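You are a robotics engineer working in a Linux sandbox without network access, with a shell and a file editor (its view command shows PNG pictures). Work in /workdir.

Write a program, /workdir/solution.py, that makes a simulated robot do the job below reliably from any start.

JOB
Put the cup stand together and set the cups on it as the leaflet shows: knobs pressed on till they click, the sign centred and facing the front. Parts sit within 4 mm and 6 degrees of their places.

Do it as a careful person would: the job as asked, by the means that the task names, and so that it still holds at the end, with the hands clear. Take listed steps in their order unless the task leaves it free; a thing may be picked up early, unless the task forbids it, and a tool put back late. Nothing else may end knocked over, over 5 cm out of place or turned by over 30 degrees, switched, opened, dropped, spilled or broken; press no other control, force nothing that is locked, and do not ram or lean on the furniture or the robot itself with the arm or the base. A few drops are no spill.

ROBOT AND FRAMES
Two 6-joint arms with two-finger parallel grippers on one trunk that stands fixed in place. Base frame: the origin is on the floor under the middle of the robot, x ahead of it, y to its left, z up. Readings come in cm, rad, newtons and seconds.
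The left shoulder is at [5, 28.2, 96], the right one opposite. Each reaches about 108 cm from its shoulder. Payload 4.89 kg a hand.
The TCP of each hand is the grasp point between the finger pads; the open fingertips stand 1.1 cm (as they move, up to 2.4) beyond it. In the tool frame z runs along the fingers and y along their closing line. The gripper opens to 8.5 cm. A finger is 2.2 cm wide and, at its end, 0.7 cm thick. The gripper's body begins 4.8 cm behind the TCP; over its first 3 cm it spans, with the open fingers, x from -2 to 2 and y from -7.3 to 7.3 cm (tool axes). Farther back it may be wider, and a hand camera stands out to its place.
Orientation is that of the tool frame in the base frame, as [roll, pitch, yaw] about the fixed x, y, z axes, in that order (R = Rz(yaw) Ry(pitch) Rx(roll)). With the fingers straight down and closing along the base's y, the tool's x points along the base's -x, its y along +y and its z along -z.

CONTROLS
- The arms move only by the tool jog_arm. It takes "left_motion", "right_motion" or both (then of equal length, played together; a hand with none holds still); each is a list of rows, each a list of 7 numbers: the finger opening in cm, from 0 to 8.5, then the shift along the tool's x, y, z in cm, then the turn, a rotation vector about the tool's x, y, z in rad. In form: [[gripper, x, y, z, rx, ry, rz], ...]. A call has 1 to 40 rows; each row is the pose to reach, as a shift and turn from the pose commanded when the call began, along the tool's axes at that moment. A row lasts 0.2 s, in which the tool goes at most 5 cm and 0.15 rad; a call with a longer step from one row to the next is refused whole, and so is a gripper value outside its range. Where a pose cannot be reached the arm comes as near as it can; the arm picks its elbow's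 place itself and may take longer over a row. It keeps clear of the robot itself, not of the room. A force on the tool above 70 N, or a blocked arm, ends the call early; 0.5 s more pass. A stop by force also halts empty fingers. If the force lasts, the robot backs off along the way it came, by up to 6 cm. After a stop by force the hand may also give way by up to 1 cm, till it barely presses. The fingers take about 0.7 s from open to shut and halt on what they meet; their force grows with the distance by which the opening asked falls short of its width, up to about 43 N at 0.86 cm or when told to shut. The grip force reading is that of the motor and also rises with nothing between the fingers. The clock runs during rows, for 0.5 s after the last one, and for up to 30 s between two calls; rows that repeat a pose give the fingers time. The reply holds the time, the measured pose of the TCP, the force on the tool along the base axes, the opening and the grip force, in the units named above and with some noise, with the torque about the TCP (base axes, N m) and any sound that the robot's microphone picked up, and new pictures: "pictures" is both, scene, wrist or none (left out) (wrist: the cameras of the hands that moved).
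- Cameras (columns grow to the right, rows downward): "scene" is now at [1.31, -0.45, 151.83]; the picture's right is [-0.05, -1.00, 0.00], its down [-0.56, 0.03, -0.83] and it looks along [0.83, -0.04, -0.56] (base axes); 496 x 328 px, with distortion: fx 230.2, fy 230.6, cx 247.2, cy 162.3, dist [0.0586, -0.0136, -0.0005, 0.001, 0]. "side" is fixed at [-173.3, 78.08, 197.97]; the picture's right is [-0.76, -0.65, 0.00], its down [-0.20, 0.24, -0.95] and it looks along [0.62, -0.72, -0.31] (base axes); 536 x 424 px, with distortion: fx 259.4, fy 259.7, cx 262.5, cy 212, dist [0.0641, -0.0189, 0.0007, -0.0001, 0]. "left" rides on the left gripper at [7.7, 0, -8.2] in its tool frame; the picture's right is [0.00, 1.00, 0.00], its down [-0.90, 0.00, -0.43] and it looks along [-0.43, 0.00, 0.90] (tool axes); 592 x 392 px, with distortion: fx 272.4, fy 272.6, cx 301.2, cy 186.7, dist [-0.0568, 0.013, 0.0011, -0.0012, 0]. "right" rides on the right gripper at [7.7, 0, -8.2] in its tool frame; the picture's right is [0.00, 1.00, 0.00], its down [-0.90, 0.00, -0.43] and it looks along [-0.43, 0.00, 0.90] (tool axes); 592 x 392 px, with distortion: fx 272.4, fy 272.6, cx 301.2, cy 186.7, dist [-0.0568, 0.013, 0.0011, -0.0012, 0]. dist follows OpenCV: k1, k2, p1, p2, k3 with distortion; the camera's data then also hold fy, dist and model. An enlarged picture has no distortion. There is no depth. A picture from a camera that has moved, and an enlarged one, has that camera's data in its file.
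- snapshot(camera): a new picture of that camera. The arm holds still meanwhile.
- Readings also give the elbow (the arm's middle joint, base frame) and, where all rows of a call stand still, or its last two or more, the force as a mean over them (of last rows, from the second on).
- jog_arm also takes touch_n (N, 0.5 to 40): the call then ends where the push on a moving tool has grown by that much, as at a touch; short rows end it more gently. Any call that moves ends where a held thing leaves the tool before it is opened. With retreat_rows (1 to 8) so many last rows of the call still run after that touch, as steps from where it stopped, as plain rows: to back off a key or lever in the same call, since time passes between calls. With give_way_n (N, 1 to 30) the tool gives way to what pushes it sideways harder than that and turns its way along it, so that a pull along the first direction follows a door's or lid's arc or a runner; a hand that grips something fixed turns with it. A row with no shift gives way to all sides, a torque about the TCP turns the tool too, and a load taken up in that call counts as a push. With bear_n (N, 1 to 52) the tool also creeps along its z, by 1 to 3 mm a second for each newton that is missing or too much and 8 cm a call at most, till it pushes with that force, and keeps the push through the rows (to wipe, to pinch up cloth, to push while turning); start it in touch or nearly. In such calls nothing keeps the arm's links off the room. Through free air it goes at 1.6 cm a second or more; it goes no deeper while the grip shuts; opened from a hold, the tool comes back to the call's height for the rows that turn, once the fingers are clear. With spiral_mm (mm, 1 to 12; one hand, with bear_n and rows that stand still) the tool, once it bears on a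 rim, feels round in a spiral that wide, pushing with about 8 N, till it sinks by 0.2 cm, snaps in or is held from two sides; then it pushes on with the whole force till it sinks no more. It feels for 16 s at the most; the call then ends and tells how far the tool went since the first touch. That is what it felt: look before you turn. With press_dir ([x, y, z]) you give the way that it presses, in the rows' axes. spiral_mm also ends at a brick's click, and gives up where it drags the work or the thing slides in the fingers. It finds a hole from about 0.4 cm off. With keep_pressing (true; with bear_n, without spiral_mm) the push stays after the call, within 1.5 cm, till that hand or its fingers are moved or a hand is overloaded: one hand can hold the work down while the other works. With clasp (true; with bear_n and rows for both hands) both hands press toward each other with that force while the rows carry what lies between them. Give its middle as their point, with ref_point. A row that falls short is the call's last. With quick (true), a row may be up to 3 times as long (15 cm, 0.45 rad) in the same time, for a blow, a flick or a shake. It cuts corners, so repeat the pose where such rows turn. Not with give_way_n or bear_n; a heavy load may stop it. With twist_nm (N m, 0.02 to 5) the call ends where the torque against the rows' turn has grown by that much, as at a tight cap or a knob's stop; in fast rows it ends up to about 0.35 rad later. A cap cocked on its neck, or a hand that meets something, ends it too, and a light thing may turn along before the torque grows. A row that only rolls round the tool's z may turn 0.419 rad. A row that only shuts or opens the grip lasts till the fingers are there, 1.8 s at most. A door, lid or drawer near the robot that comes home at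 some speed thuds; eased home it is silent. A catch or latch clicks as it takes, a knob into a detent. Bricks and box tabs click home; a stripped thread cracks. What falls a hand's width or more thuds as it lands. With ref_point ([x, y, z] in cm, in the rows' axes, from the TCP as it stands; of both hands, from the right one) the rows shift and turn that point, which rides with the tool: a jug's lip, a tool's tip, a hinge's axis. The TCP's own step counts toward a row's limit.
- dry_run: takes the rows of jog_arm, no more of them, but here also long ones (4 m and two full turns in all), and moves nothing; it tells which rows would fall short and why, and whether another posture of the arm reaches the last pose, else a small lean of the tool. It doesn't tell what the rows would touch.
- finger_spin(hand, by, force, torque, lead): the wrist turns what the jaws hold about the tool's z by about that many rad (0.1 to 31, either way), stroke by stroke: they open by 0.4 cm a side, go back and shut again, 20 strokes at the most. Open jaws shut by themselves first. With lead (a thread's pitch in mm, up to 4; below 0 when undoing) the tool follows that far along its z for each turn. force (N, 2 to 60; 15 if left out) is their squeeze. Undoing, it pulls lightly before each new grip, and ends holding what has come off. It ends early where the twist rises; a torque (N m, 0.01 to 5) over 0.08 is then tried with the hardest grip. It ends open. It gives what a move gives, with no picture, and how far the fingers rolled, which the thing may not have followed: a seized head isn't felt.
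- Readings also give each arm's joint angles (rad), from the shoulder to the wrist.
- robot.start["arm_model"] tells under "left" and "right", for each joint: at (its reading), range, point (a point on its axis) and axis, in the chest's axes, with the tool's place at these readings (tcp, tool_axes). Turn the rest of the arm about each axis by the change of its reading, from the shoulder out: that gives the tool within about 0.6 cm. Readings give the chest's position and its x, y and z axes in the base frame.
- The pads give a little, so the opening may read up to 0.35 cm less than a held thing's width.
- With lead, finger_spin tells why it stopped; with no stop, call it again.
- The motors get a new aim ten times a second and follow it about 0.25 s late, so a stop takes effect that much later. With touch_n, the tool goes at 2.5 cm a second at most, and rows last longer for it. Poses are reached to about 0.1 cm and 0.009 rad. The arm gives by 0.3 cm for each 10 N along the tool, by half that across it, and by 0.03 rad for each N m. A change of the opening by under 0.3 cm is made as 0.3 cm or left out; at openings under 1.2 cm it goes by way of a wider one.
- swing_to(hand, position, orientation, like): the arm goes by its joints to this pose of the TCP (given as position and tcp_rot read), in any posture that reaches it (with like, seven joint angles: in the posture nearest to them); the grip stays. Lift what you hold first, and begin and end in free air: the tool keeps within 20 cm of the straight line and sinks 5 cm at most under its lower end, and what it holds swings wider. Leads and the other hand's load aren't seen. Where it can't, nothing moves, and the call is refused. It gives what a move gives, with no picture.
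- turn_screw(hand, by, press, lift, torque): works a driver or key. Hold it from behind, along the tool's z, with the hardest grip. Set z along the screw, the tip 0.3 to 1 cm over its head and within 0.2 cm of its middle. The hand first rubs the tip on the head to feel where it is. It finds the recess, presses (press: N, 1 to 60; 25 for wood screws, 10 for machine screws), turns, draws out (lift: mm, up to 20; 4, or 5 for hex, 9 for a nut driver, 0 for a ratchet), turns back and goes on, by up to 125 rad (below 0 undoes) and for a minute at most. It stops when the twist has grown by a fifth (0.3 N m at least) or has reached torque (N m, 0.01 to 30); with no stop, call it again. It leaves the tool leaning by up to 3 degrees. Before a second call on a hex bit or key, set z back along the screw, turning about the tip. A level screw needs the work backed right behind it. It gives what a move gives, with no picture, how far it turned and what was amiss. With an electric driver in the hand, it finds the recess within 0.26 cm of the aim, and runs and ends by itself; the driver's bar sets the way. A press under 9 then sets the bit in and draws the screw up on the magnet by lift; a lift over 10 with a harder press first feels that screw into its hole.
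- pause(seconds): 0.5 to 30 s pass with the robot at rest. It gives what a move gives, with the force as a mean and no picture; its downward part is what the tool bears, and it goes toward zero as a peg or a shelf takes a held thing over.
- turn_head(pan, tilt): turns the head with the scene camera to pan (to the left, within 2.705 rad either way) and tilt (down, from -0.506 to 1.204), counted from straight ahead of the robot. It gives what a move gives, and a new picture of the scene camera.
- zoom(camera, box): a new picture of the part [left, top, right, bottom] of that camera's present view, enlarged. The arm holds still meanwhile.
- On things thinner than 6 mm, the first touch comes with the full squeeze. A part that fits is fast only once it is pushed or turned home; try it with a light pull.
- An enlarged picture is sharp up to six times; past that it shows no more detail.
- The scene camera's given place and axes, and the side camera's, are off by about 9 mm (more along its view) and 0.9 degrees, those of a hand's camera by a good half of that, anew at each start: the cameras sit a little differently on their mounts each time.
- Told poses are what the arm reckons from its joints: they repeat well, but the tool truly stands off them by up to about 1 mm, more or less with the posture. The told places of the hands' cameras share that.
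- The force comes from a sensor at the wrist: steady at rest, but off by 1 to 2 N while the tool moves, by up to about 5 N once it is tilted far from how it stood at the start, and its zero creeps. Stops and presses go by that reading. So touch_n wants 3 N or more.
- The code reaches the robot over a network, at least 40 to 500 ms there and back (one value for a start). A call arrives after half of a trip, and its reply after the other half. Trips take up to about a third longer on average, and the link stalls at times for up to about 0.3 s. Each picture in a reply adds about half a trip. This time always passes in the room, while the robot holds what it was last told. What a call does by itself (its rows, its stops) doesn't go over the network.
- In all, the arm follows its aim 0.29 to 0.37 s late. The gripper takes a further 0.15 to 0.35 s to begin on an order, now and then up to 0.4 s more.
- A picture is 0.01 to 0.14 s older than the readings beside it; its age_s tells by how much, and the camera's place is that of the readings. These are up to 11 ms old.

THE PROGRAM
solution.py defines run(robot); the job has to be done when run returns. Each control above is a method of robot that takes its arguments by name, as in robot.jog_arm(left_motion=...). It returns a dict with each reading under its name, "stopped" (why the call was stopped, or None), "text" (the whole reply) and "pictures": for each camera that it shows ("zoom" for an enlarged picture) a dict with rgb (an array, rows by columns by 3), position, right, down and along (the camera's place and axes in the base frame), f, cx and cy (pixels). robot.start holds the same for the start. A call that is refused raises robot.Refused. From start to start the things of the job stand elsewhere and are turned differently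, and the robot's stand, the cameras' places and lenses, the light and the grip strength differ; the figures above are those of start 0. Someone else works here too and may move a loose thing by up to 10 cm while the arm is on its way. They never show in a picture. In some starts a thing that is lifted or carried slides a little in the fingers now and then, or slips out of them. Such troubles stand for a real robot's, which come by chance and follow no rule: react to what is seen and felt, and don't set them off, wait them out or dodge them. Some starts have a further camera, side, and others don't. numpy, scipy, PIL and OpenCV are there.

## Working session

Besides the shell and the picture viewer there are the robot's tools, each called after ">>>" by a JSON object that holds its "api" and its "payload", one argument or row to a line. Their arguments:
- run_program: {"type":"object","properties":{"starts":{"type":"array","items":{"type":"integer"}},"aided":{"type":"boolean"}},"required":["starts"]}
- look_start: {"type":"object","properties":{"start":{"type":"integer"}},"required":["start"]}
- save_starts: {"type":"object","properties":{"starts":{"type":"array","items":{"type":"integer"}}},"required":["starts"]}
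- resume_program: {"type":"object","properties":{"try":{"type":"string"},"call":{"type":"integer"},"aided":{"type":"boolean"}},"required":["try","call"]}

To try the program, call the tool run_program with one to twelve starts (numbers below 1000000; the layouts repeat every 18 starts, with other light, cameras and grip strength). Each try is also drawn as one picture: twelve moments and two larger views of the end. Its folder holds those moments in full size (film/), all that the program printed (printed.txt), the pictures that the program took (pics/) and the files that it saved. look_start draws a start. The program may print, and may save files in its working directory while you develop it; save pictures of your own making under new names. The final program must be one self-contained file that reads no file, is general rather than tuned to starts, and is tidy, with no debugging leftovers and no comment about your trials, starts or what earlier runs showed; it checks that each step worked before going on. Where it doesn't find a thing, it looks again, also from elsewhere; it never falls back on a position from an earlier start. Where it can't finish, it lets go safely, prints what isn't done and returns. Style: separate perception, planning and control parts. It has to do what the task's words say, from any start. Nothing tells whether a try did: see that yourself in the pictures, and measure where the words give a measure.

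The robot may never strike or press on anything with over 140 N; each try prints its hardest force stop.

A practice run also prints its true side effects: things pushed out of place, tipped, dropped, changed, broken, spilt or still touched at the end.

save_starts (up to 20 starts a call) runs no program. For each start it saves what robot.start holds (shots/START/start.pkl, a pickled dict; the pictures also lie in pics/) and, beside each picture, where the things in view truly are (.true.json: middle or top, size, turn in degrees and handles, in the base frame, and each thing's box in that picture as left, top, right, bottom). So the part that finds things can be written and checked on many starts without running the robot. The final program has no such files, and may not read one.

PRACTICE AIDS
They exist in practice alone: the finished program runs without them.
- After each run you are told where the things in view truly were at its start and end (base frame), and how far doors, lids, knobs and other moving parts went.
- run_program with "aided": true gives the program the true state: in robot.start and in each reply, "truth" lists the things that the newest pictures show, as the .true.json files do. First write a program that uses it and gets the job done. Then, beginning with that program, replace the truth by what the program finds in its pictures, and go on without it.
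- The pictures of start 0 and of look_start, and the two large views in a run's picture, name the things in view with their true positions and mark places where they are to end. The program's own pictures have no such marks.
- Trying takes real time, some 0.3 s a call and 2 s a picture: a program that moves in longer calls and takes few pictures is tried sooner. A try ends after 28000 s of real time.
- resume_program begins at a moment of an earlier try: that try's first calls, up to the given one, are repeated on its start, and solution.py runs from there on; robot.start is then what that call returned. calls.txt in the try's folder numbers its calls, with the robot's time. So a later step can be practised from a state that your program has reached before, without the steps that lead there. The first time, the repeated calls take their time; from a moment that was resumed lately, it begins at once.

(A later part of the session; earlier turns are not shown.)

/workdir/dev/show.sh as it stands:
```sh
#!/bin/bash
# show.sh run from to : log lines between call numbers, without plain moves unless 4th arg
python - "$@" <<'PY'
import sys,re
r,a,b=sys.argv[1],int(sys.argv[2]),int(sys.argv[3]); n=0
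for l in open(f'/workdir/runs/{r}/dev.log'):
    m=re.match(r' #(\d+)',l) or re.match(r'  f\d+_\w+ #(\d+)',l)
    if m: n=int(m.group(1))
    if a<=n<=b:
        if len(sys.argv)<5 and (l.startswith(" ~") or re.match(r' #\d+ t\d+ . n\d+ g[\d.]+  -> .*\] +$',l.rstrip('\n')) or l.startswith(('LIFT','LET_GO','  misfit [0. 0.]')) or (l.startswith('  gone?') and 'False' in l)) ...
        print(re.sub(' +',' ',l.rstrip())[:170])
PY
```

>>> {"api": "run_program", "payload": {
  "starts": [115,117,119,125,129,130,131,132,133,134,135,136]
}}

```text
start 115: the program ran to its end; ended at 1454 s after 589 calls; force stops 0; side effects: stand sign is still touched; picture: runs/020_start115/film.png
truly, at the start (base frame, cm): cup stand base middle [88.0, -6.5, 74.0], turned -91.0 degrees; stepped side middle [96.3, -27.2, 80.6], turned -96.0 degrees; sign post middle [83.4, -25.9, 83.0], turned -96.0 degrees; stepped side middle [95.8, -32.8, 80.6], turned -96.0 degrees; sign post middle [82.8, -31.5, 83.0], turned -96.0 degrees; stand shelf middle [84.8, 12.0, 73.6], turned 0.0 degrees; green sipping cup middle [81.2, -41.1, 74.6], turned -179.0 degrees; green sipping cup middle [87.9, -48.8, 74.6], turned 158.0 degrees; stand shelf middle [86.5, 21.5, 73.6], turned -176.0 degrees; white sipping cup middle [88.3, -40.5, 74.6], turned 180.0 degrees; white sipping cup middle [103.2, -48.8, 74.6], turned 17.0 degrees; stand shelf middle [79.4, 32.4, 73.6], turned 6.0 degrees; red sipping cup middle [103.1, -40.7, 74.6], turned 169.0 degrees; red sipping cup middle [79.9, -48.5, 74.6], turned 178.0 degrees; cup sign middle [72.0, -36.0, 76.3], turned -91.0 degrees; black knob middle [68.5, 7.2, 74.0], turned -109.0 degrees
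truly, at the end (base frame, cm): cup stand base middle [78.8, -5.9, 74.0], turned -85.0 degrees; stepped side middle [76.4, 3.9, 80.3], turned -85.0 degrees; sign post middle [89.5, -15.1, 82.9], turned -85.0 degrees; stepped side middle [78.1, -16.0, 80.3], turned -85.0 degrees; sign post middle [87.9, 5.0, 82.9], turned 95.0 degrees; stand shelf middle [83.2, -5.5, 84.8], turned -85.0 degrees; green sipping cup middle [81.2, -41.1, 74.6], turned -179.0 degrees; green sipping cup middle [87.9, -48.8, 74.6], turned 158.0 degrees; stand shelf middle [77.2, -6.0, 81.3], turned 95.0 degrees; white sipping cup middle [88.3, -40.5, 74.6], turned 180.0 degrees; white sipping cup middle [103.2, -48.8, 74.6], turned 17.0 degrees; stand shelf middle [71.3, -6.5, 77.8], turned -85.0 degrees; red sipping cup middle [103.1, -40.7, 74.6], turned 169.0 degrees; red sipping cup middle [79.9, -48.5, 74.6], turned 178.0 degrees; cup sign middle [88.3, -5.3, 95.2], turned 95.0 degrees; black knob middle [76.4, 3.9, 82.9], turned -133.0 degrees
 many setbacks")
                                                             ^^^^^^^^^^^^^^^^^^^^^^^^^^^^^^^^^^^^^^^
RuntimeError: too many setbacks

calls 589 real 1696 setbacks ['#202 the shelf is not where it was', '#230 stopped in row 7 (left hand): the held thing left the tool; the commanded pose is now the measu', '#499 retry sign', '#510 retry sign', '#521 retry sign', '#521 the sign does not go in', '#530 the sign cannot be set down', '#557 the sign and its seat cannot be made out', '#565 the sign cannot be set down', '#589 the arm fell short']

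start 117: the program ran to its end; ended at 1513 s after 665 calls; force stops 0; side effects: none; picture: runs/020_start117/film.png
truly, at the start (base frame, cm): cup stand base middle [87.9, -2.0, 74.0], turned -5.0 degrees; stepped side middle [86.8, -23.0, 80.6], turned -92.0 degrees; sign post middle [73.8, -22.6, 83.0], turned -92.0 degrees; stepped side middle [86.6, -28.6, 80.6], turned -92.0 degrees; sign post middle [73.6, -28.2, 83.0], turned -92.0 degrees; stand shelf middle [86.3, 17.8, 73.6], turned 180.0 degrees; green sipping cup middle [70.8, -36.8, 74.6], turned -178.0 degrees; green sipping cup middle [83.1, -42.4, 74.6], turned -168.0 degrees; stand shelf middle [80.5, 26.0, 73.6], turned 4.0 degrees; white sipping cup middle [83.3, -35.5, 74.6], turned 180.0 degrees; white sipping cup middle [100.1, -44.8, 74.6], turned -160.0 degrees; stand shelf middle [76.8, 38.6, 73.6], turned 9.0 degrees; red sipping cup middle [93.9, -37.6, 74.6], turned 178.0 degrees; red sipping cup middle [72.5, -46.6, 74.6], turned 179.0 degrees; cup sign middle [63.8, -33.6, 76.3], turned -93.0 degrees; black knob middle [63.6, 14.7, 74.0], turned -47.0 degrees
truly, at the end (base frame, cm): cup stand base middle [75.0, -4.8, 74.0], turned 2.0 degrees; stepped side middle [65.1, -6.7, 80.3], turned 2.0 degrees; sign post middle [64.7, 4.5, 82.9], turned -178.0 degrees; stepped side middle [85.1, -6.0, 80.3], turned 2.0 degrees; sign post middle [84.7, 5.2, 82.9], turned -178.0 degrees; stand shelf middle [74.9, -0.4, 84.8], turned -178.0 degrees; green sipping cup middle [71.4, -12.5, 79.6], turned -81.0 degrees; green sipping cup middle [79.3, -12.3, 79.6], turned -62.0 degrees; stand shelf middle [75.1, -6.3, 81.3], turned 2.0 degrees; white sipping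 cup middle [71.2, -6.5, 83.1], turned -27.0 degrees; white sipping cup middle [79.2, -6.2, 83.1], turned -79.0 degrees; stand shelf middle [75.3, -12.4, 77.8], turned 2.0 degrees; red sipping cup middle [78.9, -0.3, 86.6], turned -71.0 degrees; red sipping cup middle [71.0, -0.5, 86.6], turned -71.0 degrees; cup sign middle [74.8, 4.9, 92.9], turned 2.0 degrees; black knob middle [65.1, -6.7, 82.9], turned -119.0 degrees
calls 665 real 1677 setbacks ['#255 the shelf did not come up']

start 119: the program ran to its end; ended at 1486 s after 629 calls; force stops 0; side effects: none; picture: runs/020_start119/film.png
truly, at the start (base frame, cm): cup stand base middle [83.4, -1.7, 74.0], turned -94.0 degrees; stepped side middle [85.8, -21.4, 80.6], turned -89.0 degrees; sign post middle [72.8, -21.6, 83.0], turned -89.0 degrees; stepped side middle [85.9, -27.0, 80.6], turned -89.0 degrees; sign post middle [72.9, -27.2, 83.0], turned -89.0 degrees; stand shelf middle [79.3, 18.1, 73.6], turned -1.0 degrees; green sipping cup middle [73.6, -34.4, 74.6], turned -169.0 degrees; green sipping cup middle [83.6, -43.5, 74.6], turned -74.0 degrees; stand shelf middle [77.5, 26.1, 73.6], turned 3.0 degrees; white sipping cup middle [81.1, -35.0, 74.6], turned -172.0 degrees; white sipping cup middle [101.3, -32.9, 74.6], turned -157.0 degrees; stand shelf middle [87.0, 38.8, 73.6], turned -8.0 degrees; red sipping cup middle [92.8, -35.8, 74.6], turned 151.0 degrees; red sipping cup middle [73.6, -44.4, 74.6], turned 50.0 degrees; cup sign middle [65.0, -35.2, 76.3], turned -95.0 degrees; black knob middle [64.2, 11.0, 74.0], turned -95.0 degrees
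truly, at the end (base frame, cm): cup stand base middle [74.9, -1.5, 74.0], turned -93.0 degrees; stepped side middle [73.9, 8.6, 80.3], turned -93.0 degrees; sign post middle [85.0, 8.1, 82.9], turned 88.0 degrees; stepped side middle [73.0, -11.4, 80.3], turned -93.0 degrees; sign post middle [84.1, -11.9, 82.9], turned 87.0 degrees; stand shelf middle [73.5, -1.5, 81.3], turned -93.0 degrees; green sipping cup middle [67.3, -5.1, 79.6], turned -124.0 degrees; green sipping cup middle [67.7, 2.8, 79.6], turned -65.0 degrees; stand shelf middle [67.5, -1.2, 77.8], turned -93.0 degrees; white sipping cup middle [73.6, 2.6, 83.1], turned -162.0 degrees; white sipping cup middle [73.4, -5.5, 83.1], turned -146.0 degrees; stand shelf middle [79.5, -1.7, 84.8], turned -93.0 degrees; red sipping cup middle [79.3, -5.7, 86.6], turned 151.0 degrees; red sipping cup middle [79.7, 2.3, 86.6], turned 62.0 degrees; cup sign middle [84.6, -1.9, 92.9], turned -93.0 degrees; black knob middle [79.0, -11.7, 86.4], turned -167.0 degrees
calls 629 real 1717 setbacks ['#105 stopped in row 3 (left hand): the force on the tool changed by as much as was asked; the comman']

start 125: the program ran to its end; ended at 1403 s after 620 calls; force stops 0; side effects: none; picture: runs/020_start125/film.png
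truly, at the start (base frame, cm): cup stand base middle [85.4, -2.3, 74.0], turned -84.0 degrees; stepped side middle [86.4, -22.2, 80.6], turned -90.0 degrees; sign post middle [73.4, -22.3, 83.0], turned -90.0 degrees; stepped side middle [86.4, -27.8, 80.6], turned -90.0 degrees; sign post middle [73.4, -27.9, 83.0], turned -90.0 degrees; stand shelf middle [79.8, 17.0, 73.6], turned 0.0 degrees; green sipping cup middle [74.4, -36.6, 74.6], turned 173.0 degrees; green sipping cup middle [84.5, -43.2, 74.6], turned 175.0 degrees; stand shelf middle [83.5, 26.7, 73.6], turned -1.0 degrees; white sipping cup middle [82.9, -36.2, 74.6], turned 176.0 degrees; white sipping cup middle [98.6, -45.2, 74.6], turned 177.0 degrees; stand shelf middle [83.8, 37.6, 73.6], turned -4.0 degrees; red sipping cup middle [96.2, -36.0, 74.6], turned 142.0 degrees; red sipping cup middle [72.8, -44.1, 74.6], turned -173.0 degrees; cup sign middle [65.2, -35.7, 76.3], turned -92.0 degrees; black knob middle [67.7, 9.2, 74.0], turned -103.0 degrees
truly, at the end (base frame, cm): cup stand base middle [75.1, -2.3, 74.0], turned -85.0 degrees; stepped side middle [72.8, 7.5, 80.3], turned -85.0 degrees; sign post middle [85.7, -11.4, 82.9], turned -85.0 degrees; stepped side middle [74.5, -12.4, 80.3], turned -85.0 degrees; sign post middle [83.9, 8.5, 82.9], turned 95.0 degrees; stand shelf middle [73.6, -2.5, 81.3], turned -85.0 degrees; green sipping cup middle [67.9, -7.0, 79.6], turned -169.0 degrees; green sipping cup middle [67.3, 1.0, 79.6], turned -170.0 degrees; stand shelf middle [67.6, -3.0, 77.8], turned -85.0 degrees; white sipping cup middle [73.3, 1.5, 83.1], turned -148.0 degrees; white sipping cup middle [74.0, -6.4, 83.1], turned -167.0 degrees; stand shelf middle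 [79.6, -1.9, 84.8], turned -85.0 degrees; red sipping cup middle [79.9, -5.9, 86.6], turned 161.0 degrees; red sipping cup middle [79.3, 2.1, 86.6], turned 160.0 degrees; cup sign middle [84.7, -1.6, 92.9], turned -85.0 degrees; black knob middle [66.8, 6.9, 79.4], turned -19.0 degrees
calls 620 real 1621 setbacks []

start 129: the program ran to its end; ended at 1474 s after 610 calls; force stops 0; side effects: none; picture: runs/020_start129/film.png
truly, at the start (base frame, cm): cup stand base middle [90.0, 3.7, 74.0], turned -89.0 degrees; stepped side middle [86.2, -17.0, 80.6], turned -93.0 degrees; sign post middle [73.2, -16.3, 83.0], turned -93.0 degrees; stepped side middle [85.9, -22.6, 80.6], turned -93.0 degrees; sign post middle [72.9, -21.9, 83.0], turned -93.0 degrees; stand shelf middle [80.0, 22.4, 73.6], turned -3.0 degrees; green sipping cup middle [72.6, -30.8, 74.6], turned 175.0 degrees; green sipping cup middle [84.9, -38.8, 74.6], turned 177.0 degrees; stand shelf middle [77.0, 32.2, 73.6], turned 5.0 degrees; white sipping cup middle [80.5, -31.2, 74.6], turned -92.0 degrees; white sipping cup middle [103.7, -38.1, 74.6], turned 158.0 degrees; stand shelf middle [83.9, 41.3, 73.6], turned -179.0 degrees; red sipping cup middle [95.0, -32.0, 74.6], turned -153.0 degrees; red sipping cup middle [76.6, -39.4, 74.6], turned 161.0 degrees; cup sign middle [64.8, -30.0, 76.3], turned -88.0 degrees; black knob middle [73.0, 1.6, 74.0], turned -79.0 degrees
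truly, at the end (base frame, cm): cup stand base middle [74.0, 2.2, 74.0], turned -88.0 degrees; stepped side middle [72.2, 12.1, 80.3], turned -88.0 degrees; sign post middle [83.4, 12.5, 82.9], turned -88.0 degrees; stepped side middle [72.8, -7.9, 80.3], turned -88.0 degrees; sign post middle [84.0, -7.5, 82.9], turned 92.0 degrees; stand shelf middle [72.6, 2.2, 81.3], turned -88.0 degrees; green sipping cup middle [66.3, 6.0, 79.6], turned -180.0 degrees; green sipping cup middle [66.6, -2.1, 79.6], turned -170.0 degrees; stand shelf middle [66.5, 1.9, 77.8], turned -89.0 degrees; white sipping cup middle [72.5, 6.1, 83.1], turned -92.0 degrees; white sipping cup middle [72.6, -1.9, 83.1], turned -155.0 degrees; stand shelf middle [78.6, 2.3, 84.8], turned 92.0 degrees; red sipping cup middle [78.6, -1.6, 86.6], turned -110.0 degrees; red sipping cup middle [78.4, 6.4, 86.6], turned 179.0 degrees; cup sign middle [83.7, 2.3, 92.9], turned -88.0 degrees; black knob middle [72.8, -7.9, 82.9], turned -110.0 degrees
calls 610 real 1690 setbacks []

start 130: the program ran to its end; ended at 2322 s after 1078 calls; force stops 0; side effects: none; picture: runs/020_start130/film.png
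truly, at the start (base frame, cm): cup stand base middle [87.7, -2.8, 74.0], turned -82.0 degrees; stepped side middle [87.3, -22.4, 80.6], turned -90.0 degrees; sign post middle [74.3, -22.4, 83.0], turned -90.0 degrees; stepped side middle [87.3, -28.0, 80.6], turned -90.0 degrees; sign post middle [74.3, -28.0, 83.0], turned -90.0 degrees; stand shelf middle [78.4, 18.3, 73.6], turned 1.0 degrees; green sipping cup middle [74.5, -36.2, 74.6], turned 171.0 degrees; green sipping cup middle [82.3, -44.7, 74.6], turned 136.0 degrees; stand shelf middle [87.5, 30.3, 73.6], turned 11.0 degrees; white sipping cup middle [84.0, -35.5, 74.6], turned 179.0 degrees; white sipping cup middle [101.5, -42.6, 74.6], turned -164.0 degrees; stand shelf middle [75.3, 40.1, 73.6], turned 0.0 degrees; red sipping cup middle [92.8, -36.5, 74.6], turned -159.0 degrees; red sipping cup middle [73.8, -44.8, 74.6], turned -179.0 degrees; cup sign middle [66.3, -33.6, 76.3], turned -83.0 degrees; black knob middle [70.2, 8.1, 74.0], turned -72.0 degrees
truly, at the end (base frame, cm): cup stand base middle [74.2, -2.6, 74.0], turned -86.0 degrees; stepped side middle [72.0, 7.2, 80.3], turned -86.0 degrees; sign post middle [75.3, -22.6, 83.0], turned -99.0 degrees; stepped side middle [73.5, -12.7, 80.3], turned -86.0 degrees; sign post middle [75.6, 16.0, 74.9], turned -86.0 degrees; stand shelf middle [72.8, -2.7, 81.3], turned -86.0 degrees; green sipping cup middle [74.5, -36.2, 74.6], turned 171.0 degrees; green sipping cup middle [82.3, -44.7, 74.6], turned 136.0 degrees; stand shelf middle [78.8, -2.3, 84.8], turned -86.0 degrees; white sipping cup middle [84.0, -35.5, 74.6], turned 179.0 degrees; white sipping cup middle [101.5, -42.6, 74.6], turned -164.0 degrees; stand shelf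 middle [66.8, -3.1, 77.8], turned -86.0 degrees; red sipping cup middle [92.8, -36.5, 74.6], turned -159.0 degrees; red sipping cup middle [73.8, -44.8, 74.6], turned -179.0 degrees; cup sign middle [66.3, -33.6, 76.3], turned -83.0 degrees; black knob middle [67.5, -13.1, 79.4], turned -18.0 degrees
 many setbacks")
                                                             ^^^^^^^^^^^^^^^^^^^^^^^^^^^^^^^^^^^^^^^
RuntimeError: too many setbacks

calls 1078 real 3733 setbacks ['#130 the base is not where it was', '#372 stopped in row 13 (right hand): the force on the tool changed by as much as was asked; the comm', '#550 the post cannot be set down', '#574 stopped in row 14 (right hand): the force on the tool changed by as much as was asked; the comm', '#751 retry post', '#890 retry post', '#1023 retry post', '#1023 the post does not go in', '#1025 there is no free way', '#1078 the post is not where it was put']

start 131: the program ran to its end; ended at 1847 s after 692 calls; force stops 0; side effects: none; picture: runs/020_start131/film.png
truly, at the start (base frame, cm): cup stand base middle [94.4, -12.6, 74.0], turned -91.0 degrees; stepped side middle [91.8, -32.1, 80.6], turned -93.0 degrees; sign post middle [78.8, -31.5, 83.0], turned -93.0 degrees; stepped side middle [91.6, -37.7, 80.6], turned -93.0 degrees; sign post middle [78.6, -37.1, 83.0], turned -93.0 degrees; stand shelf middle [82.0, 6.9, 73.6], turned -180.0 degrees; green sipping cup middle [80.9, -46.3, 74.6], turned 179.0 degrees; green sipping cup middle [87.5, -55.1, 74.6], turned 174.0 degrees; stand shelf middle [82.7, 15.5, 73.6], turned -4.0 degrees; white sipping cup middle [87.9, -46.8, 74.6], turned -172.0 degrees; white sipping cup middle [98.5, -54.5, 74.6], turned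 -54.0 degrees; stand shelf middle [86.0, 27.5, 73.6], turned 13.0 degrees; red sipping cup middle [96.3, -47.0, 74.6], turned -179.0 degrees; red sipping cup middle [78.9, -53.5, 74.6], turned -170.0 degrees; cup sign middle [69.8, -44.7, 76.3], turned -95.0 degrees; black knob middle [72.6, 0.9, 74.0], turned -83.0 degrees
truly, at the end (base frame, cm): cup stand base middle [78.2, -12.6, 74.0], turned -90.0 degrees; stepped side middle [76.7, -2.6, 80.3], turned -90.0 degrees; sign post middle [87.8, -2.5, 82.9], turned 90.0 degrees; stepped side middle [76.8, -22.6, 80.3], turned -89.0 degrees; sign post middle [87.9, -22.5, 82.9], turned 90.0 degrees; stand shelf middle [82.7, -12.5, 84.8], turned 90.0 degrees; green sipping cup middle [70.8, -16.6, 79.6], turned -160.0 degrees; green sipping cup middle [70.7, -8.6, 79.6], turned -170.0 degrees; stand shelf middle [76.7, -12.6, 81.3], turned -90.0 degrees; white sipping cup middle [76.7, -8.6, 83.1], turned -173.0 degrees; white sipping cup middle [76.8, -16.5, 83.1], turned -28.0 degrees; stand shelf middle [70.7, -12.6, 77.8], turned -90.0 degrees; red sipping cup middle [82.8, -16.6, 86.6], turned -147.0 degrees; red sipping cup middle [82.7, -8.6, 86.6], turned -103.0 degrees; cup sign middle [87.9, -12.3, 92.9], turned -90.0 degrees; black knob middle [70.7, -2.6, 79.4], turned -15.0 degrees
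calls 692 real 1929 setbacks ['#213 the side is not seen to sit well']

start 132: the program ran to its end; ended at 1435 s after 615 calls; force stops 0; side effects: none; picture: runs/020_start132/film.png
truly, at the start (base frame, cm): cup stand base middle [87.4, -3.2, 74.0], turned -98.0 degrees; stepped side middle [87.3, -22.4, 80.6], turned -90.0 degrees; sign post middle [74.3, -22.4, 83.0], turned -90.0 degrees; stepped side middle [87.3, -28.0, 80.6], turned -90.0 degrees; sign post middle [74.3, -28.0, 83.0], turned -90.0 degrees; stand shelf middle [80.4, 17.6, 73.6], turned -3.0 degrees; green sipping cup middle [75.3, -36.1, 74.6], turned 171.0 degrees; green sipping cup middle [83.4, -44.1, 74.6], turned 173.0 degrees; stand shelf middle [80.7, 29.2, 73.6], turned 0.0 degrees; white sipping cup middle [82.6, -36.0, 74.6], turned -173.0 degrees; white sipping cup middle [102.3, -41.2, 74.6], turned 35.0 degrees; stand shelf middle [75.8, 39.3, 73.6], turned -6.0 degrees; red sipping cup middle [93.1, -35.6, 74.6], turned -178.0 degrees; red sipping cup middle [74.8, -46.6, 74.6], turned 177.0 degrees; cup sign middle [67.0, -33.9, 76.3], turned -93.0 degrees; black knob middle [70.3, 9.2, 74.0], turned -54.0 degrees
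truly, at the end (base frame, cm): cup stand base middle [74.2, -3.3, 74.0], turned -90.0 degrees; stepped side middle [72.8, 6.7, 80.3], turned -90.0 degrees; sign post middle [83.9, 6.7, 82.9], turned 90.0 degrees; stepped side middle [72.7, -13.3, 80.3], turned -90.0 degrees; sign post middle [83.8, -13.3, 82.9], turned 90.0 degrees; stand shelf middle [78.7, -3.4, 84.8], turned -90.0 degrees; green sipping cup middle [66.6, -7.2, 79.6], turned 173.0 degrees; green sipping cup middle [66.7, 0.8, 79.6], turned -176.0 degrees; stand shelf middle [66.7, -3.2, 77.8], turned -91.0 degrees; white sipping cup middle [72.9, 0.7, 83.1], turned -143.0 degrees; white sipping cup middle [72.7, -7.3, 83.1], turned 78.0 degrees; stand shelf middle [72.8, -3.2, 81.3], turned -91.0 degrees; red sipping cup middle [78.7, -7.3, 86.6], turned -148.0 degrees; red sipping cup middle [78.8, 0.7, 86.6], turned -178.0 degrees; cup sign middle [83.9, -3.4, 92.9], turned -90.0 degrees; black knob middle [72.8, 6.7, 82.9], turned -95.0 degrees
calls 615 real 1642 setbacks []

start 133: the program ran to its end; ended at 1477 s after 605 calls; force stops 0; side effects: none; picture: runs/020_start133/film.png
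truly, at the start (base frame, cm): cup stand base middle [88.0, -6.5, 74.0], turned -91.0 degrees; stepped side middle [96.3, -27.2, 80.6], turned -96.0 degrees; sign post middle [83.4, -25.9, 83.0], turned -96.0 degrees; stepped side middle [95.8, -32.8, 80.6], turned -96.0 degrees; sign post middle [82.8, -31.5, 83.0], turned -96.0 degrees; stand shelf middle [84.8, 12.0, 73.6], turned 0.0 degrees; green sipping cup middle [81.2, -41.1, 74.6], turned -179.0 degrees; green sipping cup middle [87.9, -48.8, 74.6], turned 158.0 degrees; stand shelf middle [86.5, 21.5, 73.6], turned -176.0 degrees; white sipping cup middle [88.3, -40.5, 74.6], turned 180.0 degrees; white sipping cup middle [103.2, -48.8, 74.6], turned 17.0 degrees; stand shelf middle [79.4, 32.4, 73.6], turned 6.0 degrees; red sipping cup middle [103.1, -40.7, 74.6], turned 169.0 degrees; red sipping cup middle [79.9, -48.5, 74.6], turned 178.0 degrees; cup sign middle [72.0, -36.0, 76.3], turned -91.0 degrees; black knob middle [68.5, 7.2, 74.0], turned -109.0 degrees
truly, at the end (base frame, cm): cup stand base middle [78.6, -7.9, 74.0], turned -90.0 degrees; stepped side middle [77.1, 2.1, 80.3], turned -90.0 degrees; sign post middle [88.2, -17.9, 82.9], turned -90.0 degrees; stepped side middle [77.0, -17.9, 80.3], turned -90.0 degrees; sign post middle [88.3, 2.1, 82.9], turned 90.0 degrees; stand shelf middle [77.1, -7.9, 81.3], turned -90.0 degrees; green sipping cup middle [71.1, -11.8, 79.6], turned -162.0 degrees; green sipping cup middle [71.0, -3.8, 79.6], turned 173.0 degrees; stand shelf middle [83.1, -7.9, 84.8], turned 89.0 degrees; white sipping cup middle [77.1, -3.9, 83.1], turned 151.0 degrees; white sipping cup middle [77.0, -11.8, 83.1], turned 20.0 degrees; stand shelf middle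 [71.0, -7.9, 77.8], turned -90.0 degrees; red sipping cup middle [83.0, -11.9, 86.6], turned 165.0 degrees; red sipping cup middle [83.1, -3.9, 86.6], turned -125.0 degrees; cup sign middle [88.2, -7.9, 92.9], turned -90.0 degrees; black knob middle [71.1, 2.1, 79.4], turned -91.0 degrees
calls 605 real 1646 setbacks []

start 134: the program ran to its end; ended at 1429 s after 620 calls; force stops 0; side effects: none; picture: runs/020_start134/film.png
truly, at the start (base frame, cm): cup stand base middle [86.9, -1.3, 74.0], turned -88.0 degrees; stepped side middle [86.5, -20.7, 80.6], turned -89.0 degrees; sign post middle [73.5, -20.9, 83.0], turned -89.0 degrees; stepped side middle [86.6, -26.3, 80.6], turned -89.0 degrees; sign post middle [73.6, -26.5, 83.0], turned -89.0 degrees; stand shelf middle [79.8, 17.5, 73.6], turned 1.0 degrees; green sipping cup middle [75.5, -34.6, 74.6], turned 161.0 degrees; green sipping cup middle [82.4, -44.0, 74.6], turned -161.0 degrees; stand shelf middle [79.8, 25.7, 73.6], turned 0.0 degrees; white sipping cup middle [84.7, -36.9, 74.6], turned -180.0 degrees; white sipping cup middle [98.3, -44.7, 74.6], turned 126.0 degrees; stand shelf middle [78.0, 36.0, 73.6], turned -180.0 degrees; red sipping cup middle [95.8, -36.4, 74.6], turned -176.0 degrees; red sipping cup middle [74.8, -45.7, 74.6], turned 174.0 degrees; cup sign middle [65.4, -33.0, 76.3], turned -82.0 degrees; black knob middle [71.1, 6.7, 74.0], turned -119.0 degrees
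truly, at the end (base frame, cm): cup stand base middle [74.2, -2.9, 74.0], turned -87.0 degrees; stepped side middle [72.2, 7.0, 80.3], turned -87.0 degrees; sign post middle [84.4, -12.4, 82.9], turned -87.0 degrees; stepped side middle [73.3, -13.0, 80.3], turned -87.0 degrees; sign post middle [83.3, 7.6, 82.9], turned 93.0 degrees; stand shelf middle [66.8, -3.3, 77.8], turned -87.0 degrees; green sipping cup middle [66.9, -7.3, 79.6], turned 165.0 degrees; green sipping cup middle [66.6, 0.7, 79.6], turned -144.0 degrees; stand shelf middle [72.7, -3.0, 81.3], turned -87.0 degrees; white sipping cup middle [72.6, 1.0, 83.1], turned 154.0 degrees; white sipping cup middle [73.0, -7.0, 83.1], turned 143.0 degrees; stand shelf middle [78.8, -2.6, 84.8], turned 93.0 degrees; red sipping cup middle [79.0, -6.7, 86.6], turned -156.0 degrees; red sipping cup middle [78.5, 1.4, 86.6], turned -170.0 degrees; cup sign middle [83.9, -1.5, 92.9], turned -87.0 degrees; black knob middle [66.2, 6.7, 79.4], turned -63.0 degrees
calls 620 real 1636 setbacks []

start 135: the program ran to its end; ended at 1394 s after 590 calls; force stops 0; side effects: none; picture: runs/020_start135/film.png
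truly, at the start (base frame, cm): cup stand base middle [87.9, -2.0, 74.0], turned -5.0 degrees; stepped side middle [86.8, -23.0, 80.6], turned -92.0 degrees; sign post middle [73.8, -22.6, 83.0], turned -92.0 degrees; stepped side middle [86.6, -28.6, 80.6], turned -92.0 degrees; sign post middle [73.6, -28.2, 83.0], turned -92.0 degrees; stand shelf middle [86.3, 17.8, 73.6], turned 180.0 degrees; green sipping cup middle [70.8, -36.8, 74.6], turned -178.0 degrees; green sipping cup middle [83.1, -42.4, 74.6], turned -168.0 degrees; stand shelf middle [80.5, 26.0, 73.6], turned 4.0 degrees; white sipping cup middle [83.3, -35.5, 74.6], turned 180.0 degrees; white sipping cup middle [100.1, -44.8, 74.6], turned -160.0 degrees; stand shelf middle [76.8, 38.6, 73.6], turned 9.0 degrees; red sipping cup middle [93.9, -37.6, 74.6], turned 178.0 degrees; red sipping cup middle [72.5, -46.6, 74.6], turned 179.0 degrees; cup sign middle [63.8, -33.6, 76.3], turned -93.0 degrees; black knob middle [63.6, 14.7, 74.0], turned -47.0 degrees
truly, at the end (base frame, cm): cup stand base middle [76.1, -2.1, 74.0], turned -5.0 degrees; stepped side middle [66.1, -2.7, 80.3], turned -5.0 degrees; sign post middle [86.9, 6.6, 82.9], turned 175.0 degrees; stepped side middle [86.0, -4.6, 80.3], turned -5.0 degrees; sign post middle [67.0, 8.4, 82.9], turned 175.0 degrees; stand shelf middle [76.0, -3.7, 81.3], turned 175.0 degrees; green sipping cup middle [79.4, -10.0, 79.6], turned -92.0 degrees; green sipping cup middle [71.5, -9.2, 79.6], turned -68.0 degrees; stand shelf middle [76.5, 2.3, 84.8], turned -5.0 degrees; white sipping cup middle [72.1, -3.2, 83.1], turned -33.0 degrees; white sipping cup middle [80.0, -4.0, 83.1], turned -74.0 degrees; stand shelf middle [75.5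, -9.6, 77.8], turned -6.0 degrees; red sipping cup middle [80.6, 1.9, 86.6], turned -83.0 degrees; red sipping cup middle [72.5, 2.7, 86.6], turned -78.0 degrees; cup sign middle [77.1, 7.5, 92.9], turned -5.0 degrees; black knob middle [86.0, -4.6, 82.9], turned -26.0 degrees
calls 590 real 1597 setbacks []

start 136: the program ran to its end; ended at 1411 s after 628 calls; force stops 0; side effects: none; picture: runs/020_start136/film.png
truly, at the start (base frame, cm): cup stand base middle [90.5, -7.8, 74.0], turned -98.0 degrees; stepped side middle [92.3, -27.4, 80.6], turned -90.0 degrees; sign post middle [79.3, -27.4, 83.0], turned -90.0 degrees; stepped side middle [92.3, -33.0, 80.6], turned -90.0 degrees; sign post middle [79.3, -33.0, 83.0], turned -90.0 degrees; stand shelf middle [84.4, 12.4, 73.6], turned 3.0 degrees; green sipping cup middle [77.6, -39.9, 74.6], turned -171.0 degrees; green sipping cup middle [89.0, -50.6, 74.6], turned 158.0 degrees; stand shelf middle [85.2, 23.2, 73.6], turned -1.0 degrees; white sipping cup middle [87.9, -41.5, 74.6], turned -171.0 degrees; white sipping cup middle [106.4, -44.0, 74.6], turned 172.0 degrees; stand shelf middle [80.9, 31.5, 73.6], turned 5.0 degrees; red sipping cup middle [97.3, -42.1, 74.6], turned 160.0 degrees; red sipping cup middle [81.6, -51.1, 74.6], turned -176.0 degrees; cup sign middle [69.4, -37.2, 76.3], turned -85.0 degrees; black knob middle [68.7, -5.4, 74.0], turned -121.0 degrees
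truly, at the end (base frame, cm): cup stand base middle [78.8, -7.6, 74.0], turned -91.0 degrees; stepped side middle [77.5, 2.4, 80.3], turned -91.0 degrees; sign post middle [88.4, -17.7, 82.9], turned -91.0 degrees; stepped side middle [77.2, -17.6, 80.3], turned -91.0 degrees; sign post middle [88.6, 2.3, 82.9], turned 89.0 degrees; stand shelf middle [77.4, -7.6, 81.3], turned -91.0 degrees; green sipping cup middle [71.2, -11.5, 79.6], turned -107.0 degrees; green sipping cup middle [71.5, -3.5, 79.6], turned 175.0 degrees; stand shelf middle [83.4, -7.7, 84.8], turned -91.0 degrees; white sipping cup middle [77.4, -3.6, 83.1], turned -170.0 degrees; white sipping cup middle [77.3, -11.6, 83.1], turned 171.0 degrees; stand shelf middle [71.4, -7.5, 77.8], turned -91.0 degrees; red sipping cup middle [83.4, -11.7, 86.6], turned 175.0 degrees; red sipping cup middle [83.4, -3.7, 86.6], turned -158.0 degrees; cup sign middle [88.5, -7.6, 92.9], turned -91.0 degrees; black knob middle [83.2, -17.7, 86.4], turned -122.0 degrees
calls 628 real 1611 setbacks []
```

```bash
cd /workdir/dev; n=$(grep -n "^FILL sign" ../runs/020_start134/dev.log | head -1 | cut -d: -f1); sed -n "$n,+42p" ../runs/020_start134/dev.log | sed 's/  */ /g' | cut -c1-150; echo; ./show.sh 020_start115 484 530 | cut -c1-190 | grep -v "gone"
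```

```text
FILL sign [ 0. 9.7 17.15]
BRING sign right cost 3.3 grip [ 0.09 -0. 4.18] tilt 0.15 sign [ 0. 9.7 17.15]
TAKE sign right cost 3.3 grip [ 0.09 -0. 4.18] tilt 0.15
 #435 t1039 r n5 g2.2 -> [ 76.19 -22.97 93.57] op 2.2 F [-1.0, 1.1, 0.2] T [-0.15, -0.12, -0.03] 
 #436 t1047 r n8 g2.2 {'touch_n': 12.5} -> [ 65.35 -33.98 82.26] op 2.2 F [-0.6, 0.5, 0.1] T [-0.06, -0.07, 0.0] 
 f074_sign #437 sup 1.00/1.00 n 27 d [-0.01 -0.05 0. 0. 0. 0.17] OK
 #438 t1049 r n3 g2.2 -> [ 65.46 -34.01 80.78] op 2.2 F [-0.8, 0.9, 0.6] T [-0.13, -0.1, -0.01] 
 #439 t1051 r n7 g2.2 {'touch_n': 5.0} -> [ 65.5 -34.03 77.7 ] op 2.2 F [-0.4, 0.3, 0.0] T [-0.03, -0.07, -0.01] 
 #440 t1052 r n1 g0.0 -> [ 65.5 -34.03 77.7 ] op 0.48 F [-0.9, 0.5, 0.6] T [0.0, -0.11, 0.01] 
LIFT
 #441 t1054 r n7 g0.0 -> [ 65.46 -33.99 80.51] op 0.48 F [-0.5, 0.4, -1.0] T [-0.04, -0.08, -0.02] 
 #442 t1062 r n33 g0.0 -> [83.89 -2.49 97.93] op 0.48 F [-0.8, 0.5, 0.2] T [-0.09, -0.13, -0.01] 
LINE_UP sign [ 0. 9.7 17.15]
 f075_heldsign #443 sup 1.00/1.00 n 18 d [ 0. 0.07 0.01 0.03 -0.01 0.09] OK
 f076_base #443 sup 0.88/0.83 n 294 d [ 0.04 -0.03 0. 0. 0. -0.03] OK
 #444 t1063 r n2 g0.0 -> [83.9 -2.5 97.79] op 0.48 F [-0.5, 0.3, -0.3] T [-0.03, -0.08, 0.0] 
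 #445 t1065 r n2 g0.0 -> [83.82 -2.51 97.92] op 0.48 F [-1.0, 0.5, -0.8] T [-0.05, -0.12, -0.03] 
 #446 t1066 r n3 g0.0 -> [83.93 -2.51 97.83] op 0.48 F [-1.2, 0.6, -0.2] T [-0.08, -0.16, -0.02] 
INSERT sign [ 0. 9.7 17.15]
 #447 t1073 r n36 g0.0 {'touch_n': 5.0} -> [83.93 -2.49 94.3 ] op 0.48 F [-1.2, 0.4, 1.0] T [0.02, -0.16, -0.01] stopped in row 34 (right hand): TOUCH
 SEATED sign right True 1 [ 0.01 0.05 -0. ] toolx [ 0.99 0. -0.15]
 #448 t1075 r n1 g2.2 -> [83.93 -2.49 94.31] op 2.2 F [-1.0, 0.6, 0.7] T [-0.1, -0.14, -0.01] 
 #449 t1077 r n6 g2.2 -> [83.89 -2.51 98.84] op 2.2 F [-0.5, 0.5, -0.7] T [-0.04, -0.05, -0.03] 
SITS_WELL sign [ 0. 9.7 17.15]
 #450 t1082 r n22 g2.2 -> [ 80.92 -2.36 110.28] op 2.2 F [-1.2, 1.1, 0.1] T [-0.16, -0.17, -0.04] 
 #452 t1086 r n14 g2.2 -> [ 80.61 -6.77 111.78] op 2.2 F [-1.2, 0.7, -0.2] T [-0.07, -0.16, -0.09] 
 f077_base #453 sup 0.82/0.80 n 841 d [-0.05 -0.02 0. 0. 0. 0.11] OK
 f078_sign #453 sup 0.86/0.31 n 146 d [-0.27 0.03 0.11 0.39 0.21 0.16] OK
 misfit [0.28 0.47]
FILL red cup [-4. 4.5 12. ]
BRING red cup right cost 0.7 grip [0. 0. 3.68] tilt 0.00 red cup [-4. 4.5 12. ]
TAKE red cup right cost 0.7 grip [0. 0. 3.68] tilt 0.00
 #454 t1089 r n10 g6.7 -> [ 77.06 -30.11 93.27] op 6.68 F [-1.2, 0.7, -0.2] T [-0.09, -0.17, -0.02] 
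 #455 t1098 r n6 g6.7 {'touch_n': 12.5} -> [ 74.66 -45.73 81.17] op 6.68 F [-0.8, 0.2, 0.4] T [-0.03, -0.11, 0.02] 
 f079_cup #456 sup 1.00/1.00 n 60 d [ 0.16 0.01 0. 0. 0. -11.52] OK
 #457 t1100 r n3 g6.7 -> [ 74.88 -45.64 79.7 ] op 6.68 F [-1.1, 0.0, 0.2] T [0.0, -0.17, 0.02] 
 #458 t1102 r n7 g6.7 {'touch_n': 5.0} -> [ 74.9 -45.74 76.59] op 6.68 F [-1.2, 0.1, 0.2] T [-0.03, -0.18, 0.02] 
 #459 t1104 r n1 g0.0 -> [ 74.9 -45.74 76.61] op 4.96 F [-1.1, 0.1, 0.0] T [-0.03, -0.15, 0.02] 
LIFT
 #460 t1106 r n7 g0.0 -> [ 74.88 -45.75 79.61] op 4.96 F [-0.9, 0.5, -1.0] T [-0.08, -0.12, -0.01] 
 #461 t1114 r n35 g0.0 -> [78.51 1.35 94.53] op 4.92 F [-1.2, 0.2, 0.5] T [-0.04, -0.17, 0.02] 
 #462 t1116 r n2 g0.0 {'touch_n': 12.5} -> [78.47 1.34 90.35] op 4.92 F [-1.0, 0.1, 0.2] T [-0.02, -0.16, 0.01] 
LINE_UP red cup [-4. 4.5 12. ]

 f112_base #484 sup 0.80/0.74 n 394 d [ 0.08 -0.04 0. 0. 0. -0.06] OK
 f113_post #484 sup 0.92/0.73 n 107 d [ 0.02 -0.02 -0. -0.07 0.18 -0.72] OK
 misfit [0.05 0.75]
FILL sign [ 0. 9.7 17.15]
BRING sign right cost 4.6 grip [ 2.09 -0. 4.18] tilt 0.15 sign [ 0. 9.7 17.15]
TAKE sign right cost 4.6 grip [ 2.09 -0. 4.18] tilt 0.15
 #486 t1196 r n7 g2.2 {'touch_n': 12.5} -> [ 72. -38.32 82.31] op 2.21 F [0.5, 1.6, 1.0] T [-0.25, 0.09, 0.01]
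 f114_sign #487 sup 1.00/1.00 n 31 d [-0.07 0.14 0. 0. 0. -0.12] OK
 #489 t1200 r n7 g2.2 {'touch_n': 5.0} -> [ 72.04 -38.33 77.72] op 2.21 F [0.5, 1.9, 0.4] T [-0.27, 0.08, 0.0]
LINE_UP sign [ 0. 9.7 17.15]
 f115_heldsign #493 sup 0.66/0.61 n 19 d [-0. -0.01 -0. 0.04 0. 0.02] OK
 f116_base #493 sup 0.93/0.91 n 335 d [-0.06 -0.02 0. 0. 0. 0.02] OK
INSERT sign [ 0. 9.7 17.15]
 #497 t1220 r n36 g0.0 {'touch_n': 5.0} -> [ 88.62 -10.39 95.39] op 0.48 F [0.7, 1.3, 1.3] T [-0.19, 0.12, 0.02] stopped in row 25 (right hand): TOUCH
 #498 t1222 r n5 g0.0 {'bear_n': 12} -> [ 88.63 -10.39 95.38] op 0.48 F [0.6, 1.7, 10.5] T [-0.21, 0.18, 0.02]
 SEATED sign right False 3 [-0. 0.02 2.92] toolx [ 0.99 0. -0.15]
LINE_UP sign [ 0. 9.7 17.15]
 f117_heldsign #500 sup 0.61/0.54 n 18 d [-0. -0.05 -0. 0.04 0. 0.01] OK
 f118_base #500 sup 0.90/0.86 n 327 d [-0.01 0.02 0. 0. 0. 0.01] OK
 f119_heldsign #504 sup 0.64/0.58 n 18 d [-0. -0.01 -0. 0.05 0.01 0.02] OK
 f120_base #504 sup 0.92/0.89 n 333 d [-0.01 -0.01 0. 0. 0. -0.01] OK
INSERT sign [ 0. 9.7 17.15]
 #508 t1239 r n36 g0.0 {'touch_n': 5.0} -> [ 88.56 -10.38 95.38] op 0.48 F [-0.6, 0.3, 1.2] T [-0.02, -0.07, -0.02] stopped in row 25 (right hand): TOUCH
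 #509 t1241 r n5 g0.0 {'bear_n': 12} -> [ 88.61 -10.39 95.37] op 0.48 F [-0.9, 0.5, 11.6] T [-0.04, -0.03, -0.02]
 SEATED sign right False 3 [-0.01 0.02 2.87] toolx [ 0.99 0. -0.15]
LINE_UP sign [ 0. 9.7 17.15]
 f121_heldsign #511 sup 0.66/0.61 n 19 d [-0. 0.01 -0.01 0.07 0.01 0.02] OK
 f122_base #511 sup 0.89/0.86 n 331 d [ 0.01 -0.01 0. 0. 0. 0. ] OK
 f123_heldsign #515 sup 0.89/0.89 n 19 d [-0. 0.03 -0.01 0.1 0.02 0.02] OK
 f124_base #515 sup 0.91/0.88 n 319 d [-0.01 0. 0. 0. 0. -0.01] OK
INSERT sign [ 0. 9.7 17.15]
 #519 t1258 r n36 g0.0 {'touch_n': 5.0} -> [ 88.61 -10.41 95.37] op 0.48 F [-0.4, 0.6, 0.6] T [-0.15, -0.04, -0.01] stopped in row 26 (right hand): TOUCH
 #520 t1260 r n5 g0.0 {'bear_n': 12} -> [ 88.64 -10.42 95.36] op 0.48 F [-0.6, 0.8, 11.4] T [-0.17, 0.02, -0.01]
 SEATED sign right False 3 [-0.02 0.04 2.9 ] toolx [ 0.99 0. -0.15]
SETBACK the sign does not go in
LAY_DOWN
PUT_DOWN [ 72.12 -36.18 73.56]
 #525 t1276 r n7 g0.0 {'touch_n': 12.5} -> [ 72.15 -38.3 80.49] op 0.48 F [-0.8, 0.4, 0.3] T [-0.08, -0.09, -0.01]
 f125_heldsign #526 sup 0.85/0.80 n 19 d [-0. -0.01 -0. 0. -0. -0.07] OK
 #530 t1283 r n28 g0.0 {'touch_n': 5.0} -> [ 72.05 -38.3 79.98] op 0.48 F [-1.1, 0.6, 1.2] T [-0.02, -0.1, -0.03] stopped in row 8 (right hand): TOUCH
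SETBACK the sign cannot be set down
LAY_DOWN
```

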